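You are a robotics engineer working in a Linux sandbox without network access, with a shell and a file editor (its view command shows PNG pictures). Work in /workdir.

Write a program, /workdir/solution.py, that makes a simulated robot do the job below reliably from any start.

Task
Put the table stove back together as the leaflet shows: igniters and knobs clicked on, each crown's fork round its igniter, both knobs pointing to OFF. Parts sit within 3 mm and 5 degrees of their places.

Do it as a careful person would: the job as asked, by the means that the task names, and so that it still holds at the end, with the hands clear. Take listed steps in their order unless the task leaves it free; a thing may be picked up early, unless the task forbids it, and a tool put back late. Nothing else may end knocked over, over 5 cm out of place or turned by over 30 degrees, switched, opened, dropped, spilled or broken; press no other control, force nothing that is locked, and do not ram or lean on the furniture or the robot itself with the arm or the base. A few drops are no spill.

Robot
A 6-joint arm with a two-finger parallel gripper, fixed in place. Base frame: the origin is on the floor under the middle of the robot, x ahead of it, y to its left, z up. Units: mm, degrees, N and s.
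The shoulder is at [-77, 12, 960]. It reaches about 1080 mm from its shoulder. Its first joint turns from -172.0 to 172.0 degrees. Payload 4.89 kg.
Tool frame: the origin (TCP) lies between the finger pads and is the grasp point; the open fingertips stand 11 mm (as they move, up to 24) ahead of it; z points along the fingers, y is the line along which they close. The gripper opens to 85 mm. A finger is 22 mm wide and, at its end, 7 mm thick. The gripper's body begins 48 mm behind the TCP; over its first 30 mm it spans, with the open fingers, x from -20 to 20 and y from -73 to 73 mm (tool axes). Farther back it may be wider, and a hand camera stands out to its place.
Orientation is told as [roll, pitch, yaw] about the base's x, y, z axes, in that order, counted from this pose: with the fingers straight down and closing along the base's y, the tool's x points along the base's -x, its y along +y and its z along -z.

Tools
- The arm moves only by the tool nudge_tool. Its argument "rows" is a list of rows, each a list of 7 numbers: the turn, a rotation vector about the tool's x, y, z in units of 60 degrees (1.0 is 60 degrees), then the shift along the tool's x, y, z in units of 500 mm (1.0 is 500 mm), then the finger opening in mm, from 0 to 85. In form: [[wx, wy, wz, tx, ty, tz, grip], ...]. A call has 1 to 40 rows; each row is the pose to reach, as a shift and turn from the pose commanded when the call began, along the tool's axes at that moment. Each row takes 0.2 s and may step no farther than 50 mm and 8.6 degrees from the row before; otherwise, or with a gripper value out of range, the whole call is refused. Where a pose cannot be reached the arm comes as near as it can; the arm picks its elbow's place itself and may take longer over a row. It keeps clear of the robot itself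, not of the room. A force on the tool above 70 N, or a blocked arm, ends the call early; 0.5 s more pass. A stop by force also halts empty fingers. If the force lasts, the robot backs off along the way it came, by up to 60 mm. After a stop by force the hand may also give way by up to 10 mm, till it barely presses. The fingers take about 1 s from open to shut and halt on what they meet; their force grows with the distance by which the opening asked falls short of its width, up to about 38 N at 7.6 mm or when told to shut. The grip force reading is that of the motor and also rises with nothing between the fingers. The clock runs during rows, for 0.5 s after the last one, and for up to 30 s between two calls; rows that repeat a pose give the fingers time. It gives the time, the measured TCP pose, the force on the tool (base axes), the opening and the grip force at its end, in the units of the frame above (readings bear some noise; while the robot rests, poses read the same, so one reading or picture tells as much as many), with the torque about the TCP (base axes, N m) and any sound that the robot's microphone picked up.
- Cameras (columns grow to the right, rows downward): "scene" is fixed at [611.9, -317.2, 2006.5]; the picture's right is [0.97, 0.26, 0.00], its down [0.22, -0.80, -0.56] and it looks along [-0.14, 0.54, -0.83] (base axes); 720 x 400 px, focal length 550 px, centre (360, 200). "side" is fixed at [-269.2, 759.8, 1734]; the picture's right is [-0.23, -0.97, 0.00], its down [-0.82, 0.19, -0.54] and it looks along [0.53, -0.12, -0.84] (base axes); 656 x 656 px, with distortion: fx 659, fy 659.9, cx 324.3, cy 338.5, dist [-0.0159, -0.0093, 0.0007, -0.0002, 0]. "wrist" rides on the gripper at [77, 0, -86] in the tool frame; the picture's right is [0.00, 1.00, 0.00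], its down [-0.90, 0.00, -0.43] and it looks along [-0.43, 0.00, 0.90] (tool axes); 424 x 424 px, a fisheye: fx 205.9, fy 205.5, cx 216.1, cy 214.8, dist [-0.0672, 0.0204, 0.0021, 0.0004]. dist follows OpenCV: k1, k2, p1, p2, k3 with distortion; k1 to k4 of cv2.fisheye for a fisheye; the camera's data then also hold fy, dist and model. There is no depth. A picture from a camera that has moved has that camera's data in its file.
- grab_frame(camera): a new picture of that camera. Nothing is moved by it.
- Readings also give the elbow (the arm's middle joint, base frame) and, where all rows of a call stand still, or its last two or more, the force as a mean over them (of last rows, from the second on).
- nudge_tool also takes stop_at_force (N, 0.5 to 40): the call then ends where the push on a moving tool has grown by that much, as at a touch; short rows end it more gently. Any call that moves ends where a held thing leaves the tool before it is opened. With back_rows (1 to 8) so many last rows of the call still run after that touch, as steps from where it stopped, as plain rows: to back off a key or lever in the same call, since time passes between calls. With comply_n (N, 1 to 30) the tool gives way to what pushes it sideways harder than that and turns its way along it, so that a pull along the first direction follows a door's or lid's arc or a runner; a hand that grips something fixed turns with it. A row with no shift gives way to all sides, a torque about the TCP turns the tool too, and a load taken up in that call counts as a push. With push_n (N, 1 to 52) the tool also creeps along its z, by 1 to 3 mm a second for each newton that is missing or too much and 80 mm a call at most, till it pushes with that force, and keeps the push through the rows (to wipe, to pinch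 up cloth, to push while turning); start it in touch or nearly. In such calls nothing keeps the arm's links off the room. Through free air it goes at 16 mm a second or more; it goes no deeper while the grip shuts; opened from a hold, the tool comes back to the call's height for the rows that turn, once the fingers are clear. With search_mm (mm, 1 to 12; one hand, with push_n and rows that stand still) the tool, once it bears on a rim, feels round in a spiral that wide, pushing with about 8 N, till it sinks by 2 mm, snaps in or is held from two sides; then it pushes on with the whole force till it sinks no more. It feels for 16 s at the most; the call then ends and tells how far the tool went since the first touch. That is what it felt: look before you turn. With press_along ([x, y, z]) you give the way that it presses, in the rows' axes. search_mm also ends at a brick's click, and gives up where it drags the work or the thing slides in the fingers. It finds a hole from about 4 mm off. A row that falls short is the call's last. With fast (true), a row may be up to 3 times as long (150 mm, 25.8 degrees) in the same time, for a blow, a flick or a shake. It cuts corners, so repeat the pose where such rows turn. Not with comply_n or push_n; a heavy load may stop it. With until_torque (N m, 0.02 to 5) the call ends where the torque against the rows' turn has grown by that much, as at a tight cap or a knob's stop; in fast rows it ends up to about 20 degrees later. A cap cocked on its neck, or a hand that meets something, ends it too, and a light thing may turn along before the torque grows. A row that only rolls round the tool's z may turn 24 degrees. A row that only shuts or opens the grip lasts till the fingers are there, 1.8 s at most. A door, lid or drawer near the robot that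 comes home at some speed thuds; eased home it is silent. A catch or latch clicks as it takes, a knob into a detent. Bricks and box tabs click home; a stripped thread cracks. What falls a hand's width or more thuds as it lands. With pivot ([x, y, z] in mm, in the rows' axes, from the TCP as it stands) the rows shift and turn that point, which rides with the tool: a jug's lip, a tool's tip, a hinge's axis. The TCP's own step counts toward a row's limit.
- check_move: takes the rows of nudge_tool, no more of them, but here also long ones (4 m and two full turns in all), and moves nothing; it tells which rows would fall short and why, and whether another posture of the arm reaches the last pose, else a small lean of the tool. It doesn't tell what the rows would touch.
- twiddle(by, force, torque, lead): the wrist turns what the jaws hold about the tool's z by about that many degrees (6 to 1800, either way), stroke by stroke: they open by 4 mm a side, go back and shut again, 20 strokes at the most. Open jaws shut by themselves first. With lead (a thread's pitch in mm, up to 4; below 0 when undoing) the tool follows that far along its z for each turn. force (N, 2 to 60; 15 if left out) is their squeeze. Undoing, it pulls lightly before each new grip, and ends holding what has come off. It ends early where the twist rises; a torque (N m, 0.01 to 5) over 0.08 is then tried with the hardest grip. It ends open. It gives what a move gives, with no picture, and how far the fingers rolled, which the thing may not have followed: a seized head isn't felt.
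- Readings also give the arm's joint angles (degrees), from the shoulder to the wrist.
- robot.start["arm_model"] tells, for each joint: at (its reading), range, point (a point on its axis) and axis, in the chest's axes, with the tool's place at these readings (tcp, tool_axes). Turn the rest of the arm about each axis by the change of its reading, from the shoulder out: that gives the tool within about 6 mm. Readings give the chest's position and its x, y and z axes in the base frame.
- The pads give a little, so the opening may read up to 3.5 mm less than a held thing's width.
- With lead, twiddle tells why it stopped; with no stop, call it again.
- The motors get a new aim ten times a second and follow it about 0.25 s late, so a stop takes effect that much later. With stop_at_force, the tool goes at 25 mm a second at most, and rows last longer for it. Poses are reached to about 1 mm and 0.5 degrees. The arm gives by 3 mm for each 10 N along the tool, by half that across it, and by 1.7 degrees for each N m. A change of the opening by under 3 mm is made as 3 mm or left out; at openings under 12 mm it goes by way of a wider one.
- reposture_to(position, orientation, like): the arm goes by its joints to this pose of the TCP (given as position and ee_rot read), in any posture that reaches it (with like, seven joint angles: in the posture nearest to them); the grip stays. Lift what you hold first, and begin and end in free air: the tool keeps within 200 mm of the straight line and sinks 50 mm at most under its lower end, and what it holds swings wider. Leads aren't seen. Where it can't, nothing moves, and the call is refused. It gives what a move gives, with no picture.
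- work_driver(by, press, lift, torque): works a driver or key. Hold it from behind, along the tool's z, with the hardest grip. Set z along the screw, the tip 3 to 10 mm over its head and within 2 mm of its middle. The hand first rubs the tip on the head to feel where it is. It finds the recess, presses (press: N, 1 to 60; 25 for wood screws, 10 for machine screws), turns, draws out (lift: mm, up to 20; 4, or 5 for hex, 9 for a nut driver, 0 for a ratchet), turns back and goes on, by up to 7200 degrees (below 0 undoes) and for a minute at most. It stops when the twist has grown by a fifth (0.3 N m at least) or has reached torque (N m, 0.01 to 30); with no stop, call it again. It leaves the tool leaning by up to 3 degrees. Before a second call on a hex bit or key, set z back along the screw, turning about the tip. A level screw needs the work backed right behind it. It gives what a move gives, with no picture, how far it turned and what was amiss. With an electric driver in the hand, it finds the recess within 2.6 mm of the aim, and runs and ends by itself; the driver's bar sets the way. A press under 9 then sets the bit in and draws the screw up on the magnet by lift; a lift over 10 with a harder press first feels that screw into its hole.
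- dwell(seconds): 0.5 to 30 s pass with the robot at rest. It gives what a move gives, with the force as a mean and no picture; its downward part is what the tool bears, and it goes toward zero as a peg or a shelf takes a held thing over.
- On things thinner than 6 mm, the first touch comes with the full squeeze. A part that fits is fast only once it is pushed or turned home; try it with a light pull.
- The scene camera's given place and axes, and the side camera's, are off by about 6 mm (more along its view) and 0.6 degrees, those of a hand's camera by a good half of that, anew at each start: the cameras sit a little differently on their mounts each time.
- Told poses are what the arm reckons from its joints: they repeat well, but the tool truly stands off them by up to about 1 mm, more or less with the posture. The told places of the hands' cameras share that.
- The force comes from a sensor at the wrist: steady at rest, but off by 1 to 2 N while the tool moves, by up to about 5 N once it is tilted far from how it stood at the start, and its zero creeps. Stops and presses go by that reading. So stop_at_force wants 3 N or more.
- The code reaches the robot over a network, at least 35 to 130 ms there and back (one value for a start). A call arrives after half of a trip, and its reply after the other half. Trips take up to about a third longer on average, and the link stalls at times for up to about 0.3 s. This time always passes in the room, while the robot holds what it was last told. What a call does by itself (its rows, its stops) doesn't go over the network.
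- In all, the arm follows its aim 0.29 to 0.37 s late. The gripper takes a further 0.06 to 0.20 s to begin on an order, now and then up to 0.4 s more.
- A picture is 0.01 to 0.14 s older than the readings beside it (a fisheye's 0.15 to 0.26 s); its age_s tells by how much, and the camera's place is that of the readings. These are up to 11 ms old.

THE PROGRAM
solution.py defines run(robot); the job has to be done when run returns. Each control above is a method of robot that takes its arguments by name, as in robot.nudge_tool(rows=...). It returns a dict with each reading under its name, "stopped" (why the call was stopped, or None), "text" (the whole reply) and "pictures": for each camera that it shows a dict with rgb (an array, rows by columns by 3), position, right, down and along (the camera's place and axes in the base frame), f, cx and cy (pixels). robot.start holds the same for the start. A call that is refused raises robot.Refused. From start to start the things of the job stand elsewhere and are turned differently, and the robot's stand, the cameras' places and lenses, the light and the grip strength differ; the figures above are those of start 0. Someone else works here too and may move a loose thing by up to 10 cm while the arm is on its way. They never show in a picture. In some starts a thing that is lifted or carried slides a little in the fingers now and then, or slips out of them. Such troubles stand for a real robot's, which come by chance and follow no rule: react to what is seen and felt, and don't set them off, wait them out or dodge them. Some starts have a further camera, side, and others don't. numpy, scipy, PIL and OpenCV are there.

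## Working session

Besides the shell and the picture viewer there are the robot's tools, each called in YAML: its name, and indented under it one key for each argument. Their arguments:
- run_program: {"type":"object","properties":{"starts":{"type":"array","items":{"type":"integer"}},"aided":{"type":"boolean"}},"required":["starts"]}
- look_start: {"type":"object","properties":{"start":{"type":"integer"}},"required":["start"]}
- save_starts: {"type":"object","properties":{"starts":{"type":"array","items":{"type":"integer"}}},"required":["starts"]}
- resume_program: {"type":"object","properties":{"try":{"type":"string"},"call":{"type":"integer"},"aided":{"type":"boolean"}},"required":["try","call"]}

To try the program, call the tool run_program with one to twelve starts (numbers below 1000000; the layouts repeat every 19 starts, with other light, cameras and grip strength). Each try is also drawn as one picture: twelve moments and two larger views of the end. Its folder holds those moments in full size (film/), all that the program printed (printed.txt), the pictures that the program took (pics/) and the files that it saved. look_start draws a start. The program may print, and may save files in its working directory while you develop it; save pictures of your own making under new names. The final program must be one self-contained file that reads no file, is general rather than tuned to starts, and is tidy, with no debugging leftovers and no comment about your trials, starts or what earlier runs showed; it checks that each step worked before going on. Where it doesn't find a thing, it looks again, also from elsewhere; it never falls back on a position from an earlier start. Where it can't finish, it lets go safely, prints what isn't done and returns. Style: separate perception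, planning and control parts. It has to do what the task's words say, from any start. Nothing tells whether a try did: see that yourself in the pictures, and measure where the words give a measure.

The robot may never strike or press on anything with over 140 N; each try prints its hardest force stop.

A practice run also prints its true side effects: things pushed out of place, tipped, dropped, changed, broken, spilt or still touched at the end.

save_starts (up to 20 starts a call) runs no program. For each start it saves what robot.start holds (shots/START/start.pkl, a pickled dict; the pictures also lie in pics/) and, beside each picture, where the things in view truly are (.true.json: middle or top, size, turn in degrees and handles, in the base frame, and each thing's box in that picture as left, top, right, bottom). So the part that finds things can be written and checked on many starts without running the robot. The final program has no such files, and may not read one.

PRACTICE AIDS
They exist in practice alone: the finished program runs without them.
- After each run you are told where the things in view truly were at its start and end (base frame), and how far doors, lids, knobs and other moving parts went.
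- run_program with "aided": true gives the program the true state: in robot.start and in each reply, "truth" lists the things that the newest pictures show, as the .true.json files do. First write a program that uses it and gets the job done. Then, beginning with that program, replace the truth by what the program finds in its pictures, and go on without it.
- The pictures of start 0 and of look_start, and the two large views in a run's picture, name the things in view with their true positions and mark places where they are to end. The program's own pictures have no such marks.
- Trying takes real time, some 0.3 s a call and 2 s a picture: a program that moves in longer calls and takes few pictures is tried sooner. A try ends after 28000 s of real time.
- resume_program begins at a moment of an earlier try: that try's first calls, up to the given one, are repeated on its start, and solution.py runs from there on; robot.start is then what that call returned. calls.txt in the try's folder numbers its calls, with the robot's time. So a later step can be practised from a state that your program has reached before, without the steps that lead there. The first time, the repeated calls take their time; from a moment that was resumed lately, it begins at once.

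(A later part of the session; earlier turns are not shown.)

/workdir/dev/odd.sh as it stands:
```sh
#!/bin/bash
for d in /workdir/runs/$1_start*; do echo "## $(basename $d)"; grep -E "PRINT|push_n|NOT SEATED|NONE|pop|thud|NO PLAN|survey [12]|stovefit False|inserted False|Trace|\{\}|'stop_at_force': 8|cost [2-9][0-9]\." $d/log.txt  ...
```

run_program:
  starts: [121,122,123,124,125,126,127,128]
  aided: true

```text
start 121: the program ran to its end; ended at 1159 s after 495 calls; force stops 0; side effects: none; picture: runs/029_start121/film.png
truly, at the start (base frame, mm): table stove middle [387.0, 472.0, 778.0], turned -45.0 degrees; drip ring middle [44.0, 709.0, 754.0], turned -45.0 degrees; mixer tube middle [154.0, 621.0, 761.0], turned -45.0 degrees; large burner crown middle [205.0, 672.0, 758.0], turned -45.0 degrees; large burner cap middle [315.0, 762.0, 756.0], turned 65.0 degrees; pan support middle [192.0, 863.0, 777.0], turned 42.0 degrees; drip ring middle [615.0, 86.0, 754.0], turned -162.0 degrees; mixer tube middle [496.0, 244.0, 761.0], turned 112.0 degrees; small burner crown middle [585.0, 288.0, 758.0], turned -45.0 degrees; small burner cap middle [656.0, 443.0, 752.0], turned 110.0 degrees; pan support middle [827.0, 322.0, 775.0], turned -139.0 degrees; stove knob middle [109.0, 542.0, 761.0], turned 99.0 degrees; igniter middle [685.0, 383.0, 753.0], turned 5.0 degrees; stove knob middle [476.0, 168.0, 761.0], turned -148.0 degrees; grey drying board middle [143.0, 738.0, 748.0], turned -45.0 degrees; blue napkin middle [-25.0, 941.0, 759.0], its own corners [[10.0, 1050.0, 741.0], [36.0, 944.0, 741.0], [43.0, 930.0, 749.0], [-149.0, 959.0, 743.0]], 25% lying open
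truly, at the end (base frame, mm): table stove middle [387.0, 472.0, 778.0], turned -45.0 degrees; drip ring middle [482.0, 426.0, 806.0], turned -90.0 degrees; mixer tube middle [483.0, 426.0, 818.0], turned -82.0 degrees; large burner crown middle [337.0, 564.0, 827.0], turned -46.0 degrees; large burner cap middle [342.0, 568.0, 840.0], turned 66.0 degrees; pan support middle [342.0, 568.0, 829.0], turned 45.0 degrees; drip ring middle [341.0, 568.0, 806.0], turned -100.0 degrees; mixer tube middle [341.0, 568.0, 818.0], turned -143.0 degrees; small burner crown middle [476.0, 420.0, 827.0], turned -45.0 degrees; small burner cap middle [482.0, 426.0, 840.0], turned 142.0 degrees; pan support middle [482.0, 427.0, 829.0], turned -135.0 degrees; igniter middle [457.0, 401.0, 819.0], turned -126.0 degrees; stove knob middle [254.0, 481.0, 814.0], turned -45.0 degrees; igniter middle [316.0, 542.0, 819.0], turned -173.0 degrees; stove knob middle [396.0, 339.0, 814.0], turned -45.0 degrees; blue drying board middle [653.0, 229.0, 748.0], turned -45.0 degrees
The stove is assembled.

start 122: the program ran to its end; ended at 1141 s after 500 calls; force stops 0; side effects: none; picture: runs/029_start122/film.png
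truly, at the start (base frame, mm): table stove middle [494.0, 508.0, 778.0], turned -45.0 degrees; drip ring middle [151.0, 745.0, 754.0], turned -45.0 degrees; mixer tube middle [385.0, 725.0, 761.0], turned -30.0 degrees; large burner crown middle [281.0, 696.0, 758.0], turned -51.0 degrees; large burner cap middle [468.0, 806.0, 753.0], turned -170.0 degrees; pan support middle [273.0, 867.0, 777.0], turned -45.0 degrees; drip ring middle [730.0, 165.0, 754.0], turned -45.0 degrees; mixer tube middle [643.0, 213.0, 761.0], turned -175.0 degrees; small burner crown middle [691.0, 323.0, 758.0], turned -45.0 degrees; small burner cap middle [798.0, 445.0, 756.0], turned 172.0 degrees; pan support middle [885.0, 301.0, 777.0], turned -99.0 degrees; igniter middle [345.0, 767.0, 753.0], turned 93.0 degrees; stove knob middle [233.0, 610.0, 761.0], turned 136.0 degrees; igniter middle [712.0, 376.0, 753.0], turned 131.0 degrees; stove knob middle [559.0, 229.0, 761.0], turned -92.0 degrees
truly, at the end (base frame, mm): table stove middle [494.0, 508.0, 778.0], turned -45.0 degrees; drip ring middle [590.0, 461.0, 806.0], turned -90.0 degrees; mixer tube middle [589.0, 462.0, 818.0], turned -135.0 degrees; large burner crown middle [443.0, 599.0, 827.0], turned -45.0 degrees; large burner cap middle [448.0, 603.0, 840.0], turned 174.0 degrees; pan support middle [589.0, 462.0, 829.0], turned -45.0 degrees; drip ring middle [448.0, 603.0, 806.0], turned 0.0 degrees; mixer tube middle [448.0, 603.0, 818.0], turned -113.0 degrees; small burner crown middle [583.0, 456.0, 827.0], turned -46.0 degrees; small burner cap middle [590.0, 462.0, 840.0], turned -174.0 degrees; pan support middle [448.0, 603.0, 829.0], turned -45.0 degrees; igniter middle [422.0, 578.0, 819.0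], turned -143.0 degrees; stove knob middle [361.0, 516.0, 814.0], turned -45.0 degrees; igniter middle [563.0, 436.0, 819.0], turned -157.0 degrees; stove knob middle [502.0, 375.0, 814.0], turned -45.0 degrees; blue drying board middle [759.0, 264.0, 748.0], turned -45.0 degrees
large burner's drip ring: the drip ring is no longer where it was seen
The stove is assembled.

start 123: the program ran to its end; ended at 1149 s after 515 calls; force stops 0; side effects: none; picture: runs/029_start123/film.png
truly, at the start (base frame, mm): table stove middle [387.0, 543.0, 778.0], turned -45.0 degrees; drip ring middle [45.0, 780.0, 754.0], turned -45.0 degrees; mixer tube middle [154.0, 692.0, 761.0], turned -45.0 degrees; large burner crown middle [205.0, 742.0, 758.0], turned -45.0 degrees; large burner cap middle [344.0, 859.0, 753.0], turned -177.0 degrees; pan support middle [167.0, 902.0, 777.0], turned -45.0 degrees; drip ring middle [602.0, 163.0, 754.0], turned -96.0 degrees; mixer tube middle [536.0, 310.0, 761.0], turned -45.0 degrees; small burner crown middle [585.0, 359.0, 758.0], turned -45.0 degrees; small burner cap middle [672.0, 472.0, 756.0], turned -151.0 degrees; pan support middle [843.0, 292.0, 775.0], turned -74.0 degrees; igniter middle [275.0, 783.0, 753.0], turned -86.0 degrees; stove knob middle [142.0, 553.0, 753.0], turned -38.0 degrees; igniter middle [587.0, 422.0, 753.0], turned -26.0 degrees; stove knob middle [511.0, 262.0, 761.0], turned -131.0 degrees
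truly, at the end (base frame, mm): table stove middle [387.0, 543.0, 778.0], turned -45.0 degrees; drip ring middle [483.0, 497.0, 806.0], turned -90.0 degrees; mixer tube middle [483.0, 497.0, 818.0], turned -67.0 degrees; large burner crown middle [337.0, 635.0, 827.0], turned -45.0 degrees; large burner cap middle [341.0, 639.0, 840.0], turned 173.0 degrees; pan support middle [483.0, 497.0, 829.0], turned -45.0 degrees; drip ring middle [342.0, 638.0, 806.0], turned -31.0 degrees; mixer tube middle [342.0, 639.0, 818.0], turned 14.0 degrees; small burner crown middle [477.0, 491.0, 827.0], turned -44.0 degrees; small burner cap middle [483.0, 497.0, 840.0], turned -136.0 degrees; pan support middle [342.0, 639.0, 829.0], turned -45.0 degrees; igniter middle [457.0, 471.0, 819.0], turned -145.0 degrees; stove knob middle [254.0, 552.0, 814.0], turned -45.0 degrees; igniter middle [316.0, 613.0, 819.0], turned -122.0 degrees; stove knob middle [396.0, 410.0, 814.0], turned -45.0 degrees; blue drying board middle [653.0, 299.0, 748.0], turned -45.0 degrees
large burner's pan support: the pan support has slipped out of the fingers
large burner's pan support: the pan support has slipped out of the fingers
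The stove is assembled.

start 124: the program ran to its end; ended at 1110 s after 461 calls; force stops 0; side effects: none; picture: runs/029_start124/film.png
truly, at the start (base frame, mm): table stove middle [485.0, 523.0, 778.0], turned 50.0 degrees; drip ring middle [151.0, 745.0, 754.0], turned -45.0 degrees; mixer tube middle [241.0, 654.0, 761.0], turned 79.0 degrees; large burner crown middle [311.0, 707.0, 758.0], turned -45.0 degrees; large burner cap middle [431.0, 810.0, 756.0], turned 135.0 degrees; pan support middle [273.0, 867.0, 777.0], turned -45.0 degrees; drip ring middle [717.0, 187.0, 754.0], turned -41.0 degrees; mixer tube middle [561.0, 296.0, 753.0], turned -166.0 degrees; small burner crown middle [691.0, 323.0, 758.0], turned -45.0 degrees; small burner cap middle [763.0, 450.0, 756.0], turned -9.0 degrees; pan support middle [902.0, 394.0, 775.0], turned 35.0 degrees; igniter middle [315.0, 605.0, 745.0], turned -113.0 degrees; stove knob middle [206.0, 593.0, 761.0], turned -72.0 degrees; igniter middle [738.0, 378.0, 762.0], turned -45.0 degrees; stove knob middle [558.0, 212.0, 759.0], turned -129.0 degrees; blue drying board middle [759.0, 264.0, 748.0], turned -45.0 degrees
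truly, at the end (base frame, mm): table stove middle [485.0, 523.0, 778.0], turned 50.0 degrees; drip ring middle [523.0, 622.0, 806.0], turned -86.0 degrees; mixer tube middle [523.0, 622.0, 818.0], turned 26.0 degrees; large burner crown middle [398.0, 466.0, 827.0], turned 50.0 degrees; large burner cap middle [393.0, 469.0, 840.0], turned 98.0 degrees; pan support middle [523.0, 622.0, 829.0], turned -40.0 degrees; drip ring middle [394.0, 470.0, 806.0], turned -5.0 degrees; mixer tube middle [394.0, 470.0, 818.0], turned -176.0 degrees; small burner crown middle [530.0, 616.0, 827.0], turned 49.0 degrees; small burner cap middle [522.0, 622.0, 840.0], turned -20.0 degrees; pan support middle [393.0, 470.0, 829.0], turned 50.0 degrees; igniter middle [550.0, 599.0, 819.0], turned 79.0 degrees; stove knob middle [488.0, 390.0, 814.0], turned 50.0 degrees; igniter middle [421.0, 446.0, 819.0], turned -84.0 degrees; stove knob middle [616.0, 543.0, 814.0], turned 50.0 degrees; table stove leaflet middle [787.0, 749.0, 873.0], turned -47.0 degrees
small burner's pan support: the pan support has slipped out of the fingers
The stove is assembled.

start 125: the program ran to its end; ended at 1009 s after 446 calls; force stops 0; side effects: none; picture: runs/029_start125/film.png
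truly, at the start (base frame, mm): table stove middle [529.0, 543.0, 778.0], turned -45.0 degrees; drip ring middle [186.0, 780.0, 754.0], turned -45.0 degrees; mixer tube middle [296.0, 692.0, 761.0], turned -45.0 degrees; large burner crown middle [346.0, 742.0, 758.0], turned -45.0 degrees; large burner cap middle [442.0, 838.0, 756.0], turned -45.0 degrees; pan support middle [308.0, 902.0, 777.0], turned -45.0 degrees; drip ring middle [737.0, 184.0, 754.0], turned -124.0 degrees; mixer tube middle [677.0, 310.0, 761.0], turned -45.0 degrees; small burner crown middle [726.0, 359.0, 758.0], turned -45.0 degrees; small burner cap middle [815.0, 429.0, 756.0], turned -112.0 degrees; pan support middle [921.0, 320.0, 777.0], turned -107.0 degrees; igniter middle [399.0, 788.0, 762.0], turned -45.0 degrees; stove knob middle [247.0, 651.0, 761.0], turned -80.0 degrees; igniter middle [782.0, 492.0, 751.0], turned 173.0 degrees; stove knob middle [616.0, 258.0, 761.0], turned -145.0 degrees
truly, at the end (base frame, mm): table stove middle [529.0, 543.0, 778.0], turned -45.0 degrees; drip ring middle [624.0, 498.0, 806.0], turned -75.0 degrees; mixer tube middle [624.0, 497.0, 818.0], turned -84.0 degrees; large burner crown middle [478.0, 634.0, 827.0], turned -45.0 degrees; large burner cap middle [483.0, 638.0, 840.0], turned -59.0 degrees; pan support middle [625.0, 497.0, 829.0], turned -45.0 degrees; drip ring middle [484.0, 638.0, 806.0], turned -75.0 degrees; mixer tube middle [483.0, 639.0, 818.0], turned 15.0 degrees; small burner crown middle [618.0, 491.0, 827.0], turned -46.0 degrees; small burner cap middle [624.0, 497.0, 840.0], turned -97.0 degrees; pan support middle [484.0, 639.0, 829.0], turned -45.0 degrees; igniter middle [457.0, 613.0, 819.0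], turned -60.0 degrees; stove knob middle [396.0, 552.0, 814.0], turned -45.0 degrees; igniter middle [599.0, 471.0, 819.0], turned -102.0 degrees; stove knob middle [537.0, 410.0, 814.0], turned -45.0 degrees; blue drying board middle [794.0, 299.0, 748.0], turned -45.0 degrees
small burner's igniter: the hand has met something on its way
The stove is assembled.

start 126: the program ran to its end; ended at 1152 s after 507 calls; force stops 0; side effects: none; picture: runs/029_start126/film.png
truly, at the start (base frame, mm): table stove middle [423.0, 578.0, 778.0], turned -45.0 degrees; drip ring middle [80.0, 815.0, 754.0], turned -45.0 degrees; mixer tube middle [189.0, 727.0, 761.0], turned -45.0 degrees; large burner crown middle [268.0, 797.0, 758.0], turned -53.0 degrees; large burner cap middle [336.0, 873.0, 756.0], turned -45.0 degrees; pan support middle [249.0, 990.0, 777.0], turned 35.0 degrees; drip ring middle [633.0, 209.0, 754.0], turned 45.0 degrees; mixer tube middle [571.0, 345.0, 761.0], turned -45.0 degrees; small burner crown middle [620.0, 394.0, 758.0], turned -45.0 degrees; small burner cap middle [730.0, 473.0, 756.0], turned -21.0 degrees; pan support middle [805.0, 358.0, 777.0], turned 31.0 degrees; igniter middle [419.0, 853.0, 745.0], turned 125.0 degrees; stove knob middle [170.0, 672.0, 761.0], turned 35.0 degrees; igniter middle [654.0, 458.0, 753.0], turned -26.0 degrees; stove knob middle [530.0, 297.0, 761.0], turned -10.0 degrees
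truly, at the end (base frame, mm): table stove middle [423.0, 579.0, 778.0], turned -45.0 degrees; drip ring middle [519.0, 532.0, 806.0], turned -90.0 degrees; mixer tube middle [518.0, 532.0, 818.0], turned -75.0 degrees; large burner crown middle [373.0, 670.0, 827.0], turned -46.0 degrees; large burner cap middle [377.0, 675.0, 840.0], turned -61.0 degrees; pan support middle [518.0, 533.0, 829.0], turned 45.0 degrees; drip ring middle [377.0, 673.0, 806.0], turned 90.0 degrees; mixer tube middle [377.0, 674.0, 818.0], turned 6.0 degrees; small burner crown middle [512.0, 526.0, 827.0], turned -45.0 degrees; small burner cap middle [518.0, 532.0, 840.0], turned 23.0 degrees; pan support middle [377.0, 673.0, 829.0], turned 45.0 degrees; igniter middle [493.0, 507.0, 819.0], turned -52.0 degrees; stove knob middle [431.0, 446.0, 814.0], turned -45.0 degrees; igniter middle [351.0, 648.0, 819.0], turned -141.0 degrees; stove knob middle [290.0, 587.0, 814.0], turned -45.0 degrees; blue drying board middle [688.0, 335.0, 748.0], turned -45.0 degrees
small burner's crown: the small crown is no longer where it was seen
The stove is assembled.

start 127: the program ran to its end; ended at 1147 s after 508 calls; force stops 0; side effects: none; picture: runs/029_start127/film.png
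truly, at the start (base frame, mm): table stove middle [423.0, 508.0, 778.0], turned -45.0 degrees; drip ring middle [80.0, 745.0, 754.0], turned -45.0 degrees; mixer tube middle [265.0, 780.0, 761.0], turned -27.0 degrees; large burner crown middle [240.0, 707.0, 758.0], turned -45.0 degrees; large burner cap middle [364.0, 827.0, 756.0], turned 41.0 degrees; pan support middle [202.0, 867.0, 777.0], turned -45.0 degrees; drip ring middle [692.0, 169.0, 754.0], turned -123.0 degrees; mixer tube middle [572.0, 265.0, 761.0], turned -177.0 degrees; small burner crown middle [620.0, 323.0, 758.0], turned -45.0 degrees; small burner cap middle [718.0, 421.0, 756.0], turned -45.0 degrees; pan support middle [798.0, 337.0, 777.0], turned -136.0 degrees; igniter middle [210.0, 638.0, 753.0], turned 63.0 degrees; stove knob middle [414.0, 769.0, 753.0], turned 143.0 degrees; igniter middle [686.0, 452.0, 753.0], turned 119.0 degrees; stove knob middle [530.0, 226.0, 761.0], turned -10.0 degrees; grey drying board middle [179.0, 773.0, 748.0], turned -45.0 degrees
truly, at the end (base frame, mm): table stove middle [423.0, 508.0, 778.0], turned -45.0 degrees; drip ring middle [519.0, 462.0, 806.0], turned -90.0 degrees; mixer tube middle [519.0, 462.0, 818.0], turned -82.0 degrees; large burner crown middle [373.0, 599.0, 827.0], turned -45.0 degrees; large burner cap middle [377.0, 603.0, 840.0], turned 26.0 degrees; pan support middle [518.0, 463.0, 829.0], turned -45.0 degrees; drip ring middle [376.0, 603.0, 806.0], turned -76.0 degrees; mixer tube middle [377.0, 603.0, 818.0], turned -118.0 degrees; small burner crown middle [512.0, 456.0, 827.0], turned -45.0 degrees; small burner cap middle [518.0, 462.0, 840.0], turned -1.0 degrees; pan support middle [377.0, 603.0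, 829.0], turned -135.0 degrees; igniter middle [493.0, 436.0, 819.0], turned -120.0 degrees; stove knob middle [431.0, 375.0, 814.0], turned -45.0 degrees; igniter middle [351.0, 578.0, 819.0], turned -128.0 degrees; stove knob middle [290.0, 516.0, 814.0], turned -45.0 degrees; blue drying board middle [688.0, 264.0, 748.0], turned -45.0 degrees
large burner's drip ring: the drip ring has slipped out of the fingers
The stove is assembled.

start 128: the program ran to its end; ended at 1178 s after 523 calls; force stops 0; side effects: none; picture: runs/029_start128/film.png
truly, at the start (base frame, mm): table stove middle [458.0, 472.0, 778.0], turned -45.0 degrees; drip ring middle [115.0, 709.0, 754.0], turned -45.0 degrees; mixer tube middle [225.0, 621.0, 761.0], turned -45.0 degrees; large burner crown middle [276.0, 672.0, 758.0], turned -45.0 degrees; large burner cap middle [345.0, 750.0, 756.0], turned -172.0 degrees; pan support middle [238.0, 832.0, 777.0], turned -45.0 degrees; drip ring middle [687.0, 83.0, 754.0], turned -130.0 degrees; mixer tube middle [636.0, 211.0, 761.0], turned -87.0 degrees; small burner crown middle [655.0, 288.0, 758.0], turned -45.0 degrees; small burner cap middle [716.0, 380.0, 756.0], turned -140.0 degrees; pan support middle [915.0, 235.0, 775.0], turned -24.0 degrees; igniter middle [281.0, 609.0, 753.0], turned -54.0 degrees; stove knob middle [163.0, 593.0, 761.0], turned 135.0 degrees; igniter middle [746.0, 323.0, 753.0], turned 55.0 degrees; stove knob middle [548.0, 150.0, 759.0], turned 173.0 degrees; grey drying board middle [214.0, 738.0, 748.0], turned -45.0 degrees
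truly, at the end (base frame, mm): table stove middle [458.0, 472.0, 778.0], turned -45.0 degrees; drip ring middle [554.0, 427.0, 806.0], turned -90.0 degrees; mixer tube middle [553.0, 427.0, 818.0], turned -82.0 degrees; large burner crown middle [408.0, 564.0, 827.0], turned -45.0 degrees; large burner cap middle [412.0, 568.0, 840.0], turned 143.0 degrees; pan support middle [554.0, 426.0, 829.0], turned -45.0 degrees; drip ring middle [411.0, 567.0, 806.0], turned -83.0 degrees; mixer tube middle [412.0, 568.0, 818.0], turned 38.0 degrees; small burner crown middle [547.0, 420.0, 827.0], turned -45.0 degrees; small burner cap middle [553.0, 426.0, 840.0], turned -109.0 degrees; pan support middle [413.0, 568.0, 829.0], turned 45.0 degrees; igniter middle [528.0, 401.0, 819.0], turned -162.0 degrees; stove knob middle [325.0, 481.0, 814.0], turned -45.0 degrees; igniter middle [387.0, 542.0, 819.0], turned -141.0 degrees; stove knob middle [467.0, 339.0, 814.0], turned -45.0 degrees; blue drying board middle [723.0, 228.0, 748.0], turned -45.0 degrees
large burner's mixer tube: the mixer tube has slipped out of the fingers
The stove is assembled.
```

```bash
cd /workdir && ls runs/029_start125 && dev/odd.sh 029 230
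```

```text
calls.txt
film
film.png
log.txt
pics
printed.txt
rec.pkl
solution.py
## 029_start121
[435 t1020]    call {'push_n': 10, 'search_mm': 4} [-100.6  -87.6   39.9] F [1.1, 0.2, 1.4] w 11.9 the tool went since the first touch: [0.1, 0.3, -8.7] | stopped in row 2: it sank and bears again, or is held from two sides; the c
[462 t1091]    call {'push_n': 10, 'search_mm': 4} [ 99.3 -86.3  40.3] F [0.9, -0.3, 1.4] w 11.9 the tool went since the first touch: [0.2, 1.2, 0.2] | stopped in row 2: it sank and bears again, or is held from two sides; the comm
## 029_start122
[176 t376] PRINT large burner's drip ring: the drip ring is no longer where it was seen
[248 t593]    call {'push_n': 10, 'search_mm': 4} [-99.4  34.6  42.3] F [-0.5, 0.4, 0.8] w 23.6 the tool went since the first touch: [0.0, -0.9, 0.1] | stopped in row 2: it sank and bears again, or is held from two sides; the comm
[441 t1013]    call {'push_n': 10, 'search_mm': 4} [-100.3  -86.7   40.5] F [0.1, -1.0, 1.4] w 12.0 the tool went since the first touch: [0.6, 0.8, 0.2] | stopped in row 2: it sank and bears again, or is held from two sides; the c
## 029_start123
[379 t848]    call {} [479.3 103.  144.2] F [-0.2, -0.3, -1.1] w 0.0 stopped in row 5: the held thing left the tool; the commanded pose is now the measured one
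[379 t849] PRINT large burner's pan support: the pan support has slipped out of the fingers
[390 t873]    call {} [513.4 169.6  45.8] F [-0.1, -0.5, -0.7] w 0.0 stopped in row 4: the held thing left the tool; the commanded pose is now the measured one
[390 t875] PRINT large burner's pan support: the pan support has slipped out of the fingers
## 029_start124
[357 t854]    call {} [ 79.9 386.8  42.9] F [0.5, -0.7, -1.0] w 0.0 stopped in row 3: the held thing left the tool; the commanded pose is now the measured one
[357 t856] PRINT small burner's pan support: the pan support has slipped out of the fingers
[428 t1030]    call {'push_n': 10, 'search_mm': 4} [100.9 -87.7  40.1] F [4.7, 6.2, 4.1] w 12.0 the tool went since the first touch: [1.0, 0.4, 0.0]
## 029_start125
[57 t121] plan seats=False cost 40.4 graspcost 4.1 open 23 lean 25 posture [747.  -86.1] took 4.7
[59 t130]    call {'stop_at_force': 8} [222.9 139.8  13.5] F [2.9, -0.3, 1.0] w 22.8 stopped in row 12: F
[60 t135] PRINT small burner's igniter: the hand has met something on its way
[65 t145] plan seats=False cost 43.4 graspcost 9.5 open 23 lean 12 posture [773.4 109.9] took 6.0
## 029_start126
[305 t698] PRINT small burner's crown: the small crown is no longer where it was seen
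[446 t1010]    call {'push_n': 10, 'search_mm': 4} [-100.9  -87.4   39.8] F [0.1, -0.3, 1.4] w 11.9 the tool went since the first touch: [-0.2, 1.3, 0.1] | stopped in row 2: it sank and bears again, or is held from two sides; the 
[474 t1081]    call {'push_n': 10, 'search_mm': 4} [ 99.7 -86.9  40.1] F [-0.7, -0.4, 1.8] w 11.9 the tool went since the first touch: [0.4, 0.8, 0.2] | stopped in row 2: it sank and bears again, or is held from two sides; the com
## 029_start127
[93 t194]    call {'push_n': 28, 'search_mm': 3} [-100.5   -1.4   39.6] F [0.3, -1.0, -0.1] w 10.8 the tool went since the first touch: [-0.3, 0.4, -0.1] | heard: snap | stopped in row 2: it sank and bears again, or is held from t
[186 t391]    call {} [367.2 -14.3  82.1] F [0.1, 0.2, -0.4] w 0.0 stopped in row 4: the held thing left the tool; the commanded pose is now the measured one
[186 t392] PRINT large burner's drip ring: the drip ring has slipped out of the fingers
[204 t442]    call {'push_n': 10, 'search_mm': 4} [-165.5   18.1   28.2] F [0.7, 0.4, 0.5] w 2.9 the tool went since the first touch: [-1.3, 0.8, -2.2] | stopped in row 2: it sank and bears again, or is held from two sides; the co
[444 t999]    call {'push_n': 10, 'search_mm': 4} [-100.5  -86.9   39.6] F [-0.7, -0.4, 0.7] w 12.0 the tool went since the first touch: [0.3, 1.4, -9.1] | stopped in row 2: it sank and bears again, or is held from two sides; the 
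## 029_start128
[237 t543]    call {} [310.2 -59.7  97.5] F [-0.4, 0.6, -1.1] w 0.0 stopped in row 4: the held thing left the tool; the commanded pose is now the measured one
[237 t544] PRINT large burner's mixer tube: the mixer tube has slipped out of the fingers
[464 t1037]    call {'push_n': 10, 'search_mm': 4} [-101.1  -86.5   40.8] F [0.1, 1.6, 1.0] w 12.2 the tool went since the first touch: [0.3, 1.7, 0.5] | stopped in row 2: it sank and bears again, or is held from two sides; the co
```

View /workdir/runs/029_start125/film.png

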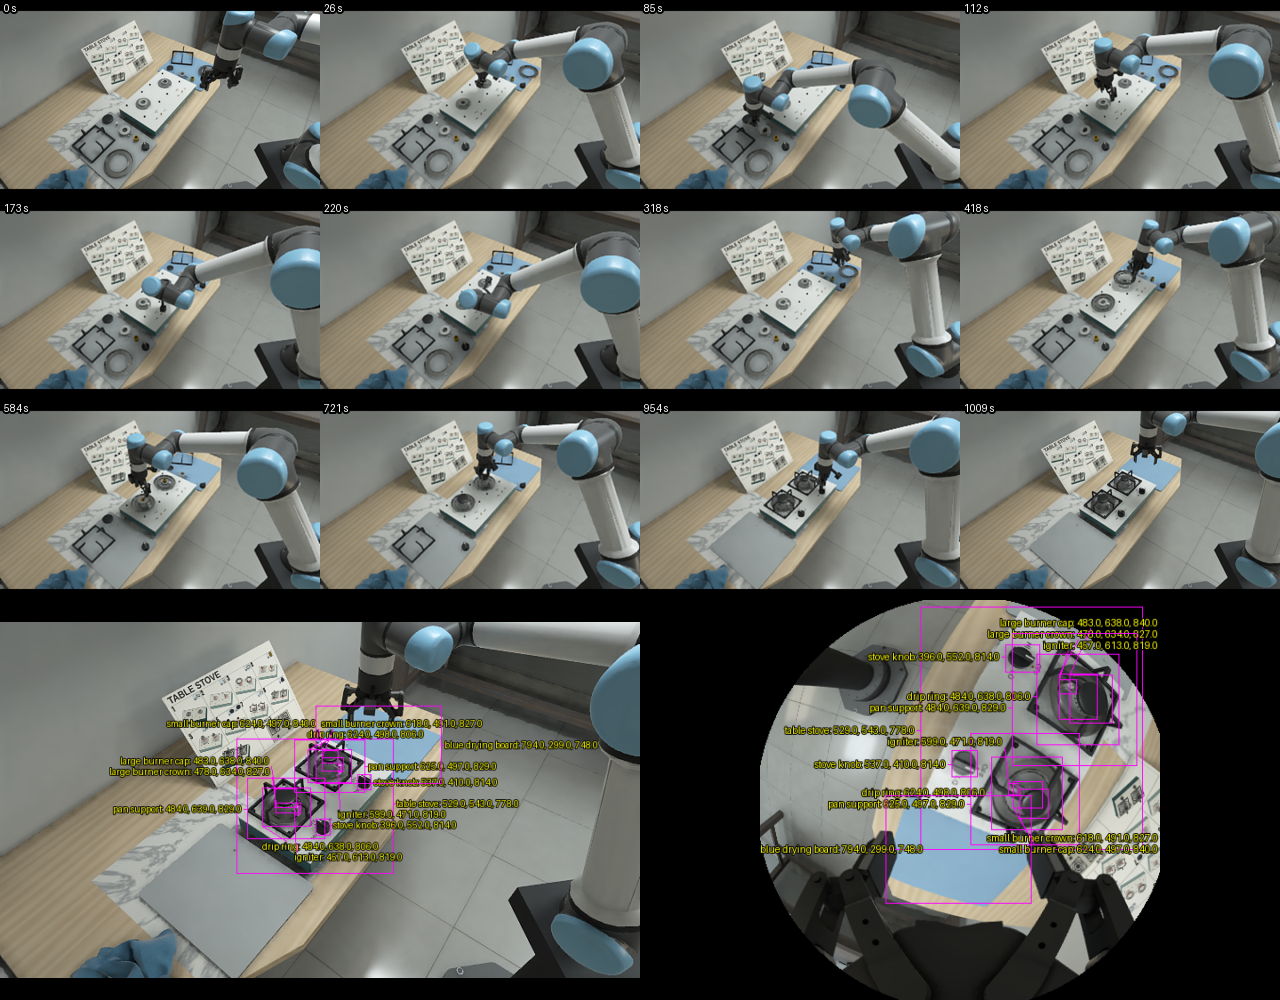

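```bash
cd /workdir && sed -n 1,60p runs/029_start125/log.txt | cut -c1-230; grep -n "" runs/029_start124/log.txt | sed -n '/knob/,$p' | tail -32 | cut -c1-250
```

```text
[18 t33] stove [529.2 542.8 800.    0.    0.  -45. ] mount [ 2.4  2.2  5.  -0.2 -0.2 -0.2]
[28 t47] survey 0 27 mats True leaflet True
[28 t47] ===== large burner's igniter
[32 t72] examine [12, 13] hint 0.71 igniter at [-264.9   81.2  -37.3] tilt 0 score 0.76 ERR [ 0.4 -0.4  0.7] truetilt 0 2s
[32 t72] darkness 0.18
[32 t72] darkness 0.21
[32 t72] ends igniter at [-264.9   81.2  -37.3] tilt 0 score 0.76 ERR [ 0.4 -0.4  0.7] truetilt 0
[32 t72] plan seats=True cost 0.6 graspcost 0.3 open 27 lean 8 posture [714.9   3.4] took 2.2
[39 t88] picked 10.8
[43 t94] hold 15 moved [ 0.  0. -0.] [-0. -0. -0.] igniter at [-100.2   -1.7   33.4] tilt 0 score 1.00 ERR [ 0.1 -0.6 -0.6] truetilt 0
[45 t95]    call {'stop_at_force': 4} [-99.3  -1.6  52.6] F [1.0, 0.5, -0.3] w 10.8 stopped in row 6: F
[46 t97]    call {'stop_at_force': 24} [-99.8  -0.6  40.9] F [-1.5, -2.9, 18.8] w 10.8 heard: snap
[46 t100] inserted True [-0.   1.3 -4.5]
[52 t112] SEATED igniter at [-99.7  -1.4  19.7] tilt 0 score 0.53 ERR [ 0.7 -0.5 -0.3] truetilt 0
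[52 t112] ===== small burner's igniter
[57 t121] examine [18, 19] hint 0.49 igniter at [211.5 144.6 -50.2] tilt 120 score 0.69 ERR [-1.1  3.3 -1.1] truetilt 63 axisdot -3.6 2s
[57 t121] plan seats=False cost 40.4 graspcost 4.1 open 23 lean 25 posture [747.  -86.1] took 4.7
[59 t130]    call {'stop_at_force': 8} [222.9 139.8  13.5] F [2.9, -0.3, 1.0] w 22.8 stopped in row 12: F
[60 t135] PRINT small burner's igniter: the hand has met something on its way
[65 t145] examine [20, 21] hint 0.69 igniter at [211.4 144.7 -50.2] tilt 119 score 0.59 ERR [-1.2  3.5 -1.2] truetilt 63 axisdot -3.8 2s
[65 t145] plan seats=False cost 43.4 graspcost 9.5 open 23 lean 12 posture [773.4 109.9] took 6.0
[72 t165] picked 11.3
[77 t176]    call {'stop_at_force': 3} [-19.3 -83.8  26.9] F [-0.6, 1.0, 0.2] w 11.3 stopped in row 7: F
[79 t181] put down igniter at [  1.8 -81.7   8.2] tilt 90 score 1.00 ERR [  15.5 -129.1  -11.8] truetilt 0 axisdot -95.6
[84 t190] examine [23, 24] hint 1.00 igniter at [ -0.7 -82.6   5.4] tilt 90 score 0.56 ERR [ 0.2 -0.9  0.4] truetilt 90 axisdot 0.7 1s
[92 t208] darkness 0.71
[92 t208] darkness 0.18
[92 t208] ends igniter at [ -0.7 -82.6   5.4] tilt 90 score 0.56 ERR [ 0.2 -0.9  0.4] truetilt 90 axisdot 0.7
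[92 t208] plan seats=False cost 6.9 graspcost 0.0 open 23 lean 50 posture [535.5  88.6] took 2.5
[101 t229] picked 11.3
[106 t240]    call {'stop_at_force': 3} [  -0.3 -101.3   32.6] F [2.8, 1.0, -0.8] w 11.3 stopped in row 8: F
[108 t245] put down igniter at [ -0.2 -81.7  16. ] tilt 0 score 1.00 ERR [ 1.1 -0.6 11. ] truetilt 90
[113 t255] examine [28, 29] hint 1.00 igniter at [ -1.1 -81.6  14.6] tilt 0 score 0.59 ERR [0.5 0.1 0.7] truetilt 0 2s
[113 t255] darkness 0.17
[113 t255] darkness 0.22
[113 t255] ends igniter at [ -1.1 -81.6  14.6] tilt 0 score 0.59 ERR [0.5 0.1 0.7] truetilt 0
[113 t255] plan seats=True cost 0.0 graspcost 0.0 open 27 lean 0 posture [535.7   6.8] took 0.6
[120 t269] picked 10.8
[124 t275] hold 31 moved [-0. -0.  0.] [0. 0. 0.] igniter at [100.3  -1.5  33.3] tilt 0 score 1.00 ERR [-0.2 -0.1  0.3] truetilt 1
[126 t276]    call {'stop_at_force': 4} [100.3  -1.1  44.4] F [0.5, 0.6, 0.6] w 10.8 stopped in row 9: F
[127 t278]    call {'stop_at_force': 24} [100.3  -0.3  38.2] F [-0.6, -0.6, 2.5] w 10.8 heard: snap | stopped in row 14: F
[127 t282] inserted True [ 0.3  1.3 -5.4]
[133 t292] SEATED igniter at [100.   -1.1  19.8] tilt 0 score 0.48 ERR [-0.1  0.6 -0.2] truetilt 0
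[133 t292] ===== large burner's drip ring
[138 t302] examine [34, 35] hint 0.75 drip ring at [ 401.2 -107.2  -46.5] tilt 0 score 0.61 ERR [-0.3 -0.5 -0.5] truetilt 0 3s
[138 t302] plan seats=True cost 3.1 graspcost 0.0 open 15 lean 14 posture [601.4   0.9] took 10.3
[145 t328] picked 2.8
[149 t335] hold 37 moved [-5.   1.1  0. ] [-1.1 -1.1 -5.7] drip ring at [-101.4   41.1   47.2] tilt 1 score 1.00 ERR [-0.6 -0.1  0.3] truetilt 1
[151 t338]    call {'stop_at_force': 4} [-162.7   13.4   28.6] F [0.2, 0.7, 0.1] w 2.8 stopped in row 22: F
[151 t343] inserted True [ 0.1 -0.1  0.8]
[158 t356] SEATED drip ring at [-99.1  35.6   5.9] tilt 0 score 0.54 ERR [ 0.2  0.2 -0.2] truetilt 0
[158 t356] ===== small burner's drip ring
[163 t365] examine [40, 41] hint 0.59 drip ring at [-409.9  -74.8  -46.8] tilt 0 score 0.54 ERR [ 0.4  0.1 -1. ] truetilt 0 17s
[163 t365] plan seats=True cost 3.1 graspcost 0.0 open 15 lean 14 posture [613.8 -17.4] took 9.9
[170 t406] picked 5.5
[174 t415] hold 43 moved [ 0.4  0.2 -1. ] [ 0.6  0.  -0.2] drip ring at [101.   33.3  45.4] tilt 1 score 1.00 ERR [-0.  -0.1  1.3] truetilt 1
[176 t418]    call {'stop_at_force': 4} [157.9   1.5  28.1] F [1.5, 0.3, 0.2] w 5.5 stopped in row 22: F
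[176 t423] inserted True [-0.4 -0.2  1.2]
[183 t434] SEATED drip ring at [99.8 35.4  5.7] tilt 0 score 0.53 ERR [ 0.5 -0.4 -0.3] truetilt 0
[183 t434] ===== large burner's mixer tube
126:[379 t904] ===== large burner's knob
127:[386 t917] examine [98, 99] hint 0.59 knob at [-126.   258.1  -38.5] tilt 0 score 0.82 ERR [-0.2 -0.1 -0.8] truetilt 0 dyaw -0.3 14s
128:[386 t917] plan seats=True cost 1.8 graspcost 0.0 open 28 lean 0 posture [500.2 -45.8] took 0.2
129:[394 t946] picked 12.0
130:[398 t956] hold 101 moved [-0. -0.  0.] [0. 0. 0.] knob at [-99.8 -88.   30.8] tilt 0 score 1.00 ERR [-0.7 -0.2 -1.5] truetilt 0 dyaw 0.9
131:[400 t957]    call {'stop_at_force': 4} [-99.2 -88.1  40.2] F [0.8, -1.0, 0.2] w 12.0 stopped in row 10: F
132:[401 t960]    call {'stop_at_force': 24} [-99.7 -87.7  39. ] F [-0.1, -1.1, 0.2] w 12.0 heard: snap | stopped in row 8: F
133:[401 t962] inserted True [0.2 0.5 0.4]
134:[408 t974] SEATED knob at [-99.3 -87.7  13.8] tilt 0 score 0.82 ERR [-0.3  0.  -1.5] truetilt 0 dyaw -0.1
135:[408 t974] ===== small burner's knob
136:[413 t983] examine [104, 105] hint 0.39 knob at [-190.8 -255.6  -40.6] tilt 20 score 0.78 ERR [-0.  -0.1 -0.9] truetilt 20 dyaw 0.2 16s
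137:[413 t983] plan seats=True cost 2.1 graspcost 0.0 open 28 lean 20 posture [339.7 -42.9] took 0.1
138:[420 t1015] picked 12.0
139:[425 t1027] hold 107 moved [ 0. -0.  0.] [ 0. -0.  0.] knob at [100.2 -86.6  30.3] tilt 0 score 1.00 ERR [ 0.4  0.3 -2. ] truetilt 1 dyaw 0.0
140:[427 t1028]    call {'stop_at_force': 4} [ 99.9 -87.   47.9] F [1.0, 0.6, -1.1] w 12.0 stopped in row 6: F
141:[428 t1030]    call {'push_n': 10, 'search_mm': 4} [100.9 -87.7  40.1] F [4.7, 6.2, 4.1] w 12.0 the tool went since the first touch: [1.0, 0.4, 0.0]
142:[429 t1049]    call {'stop_at_force': 24} [100.9 -87.6  38.7] F [0.9, 2.1, -0.4] w 12.0 heard: snap | stopped in row 11: F
143:[429 t1052] inserted True [-0.2  0.7 -0.1]
144:[436 t1063] SEATED knob at [100.9 -87.7  13.5] tilt 0 score 0.81 ERR [ 0.8  0.1 -1.7] truetilt 0 dyaw -0.2
145:[440 t1071] SEATED large cap at [-99.8  35.6  38.3] tilt 0 score 0.46 ERR [ 0.1  0.2 -3. ] truetilt 0
146:[444 t1078] SEATED small cap at [99.9 35.6 38.6] tilt 0 score 0.46 ERR [-0.1 -0.1 -2.6] truetilt 0
147:[448 t1085] SEATED pan support at [-99.6  35.8  29.9] tilt 0 score 0.60 ERR [ 0.1 -0.5 -0.4] truetilt 0 dyaw -0.0
148:[452 t1093] SEATED pan support at [100.5  35.   29.8] tilt 0 score 0.55 ERR [-0.2 -0.1 -0.4] truetilt 0 dyaw -0.3
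149:[456 t1100] SEATED knob at [-99.4 -87.7  13.7] tilt 0 score 0.82 ERR [-0.4  0.1 -1.5] truetilt 0 dyaw -0.4
150:[460 t1108] SEATED knob at [101.  -87.6  13.7] tilt 0 score 0.79 ERR [ 0.8  0.2 -1.5] truetilt 0 dyaw 0.0
151:[460 t1108] PRINT The stove is assembled.
```

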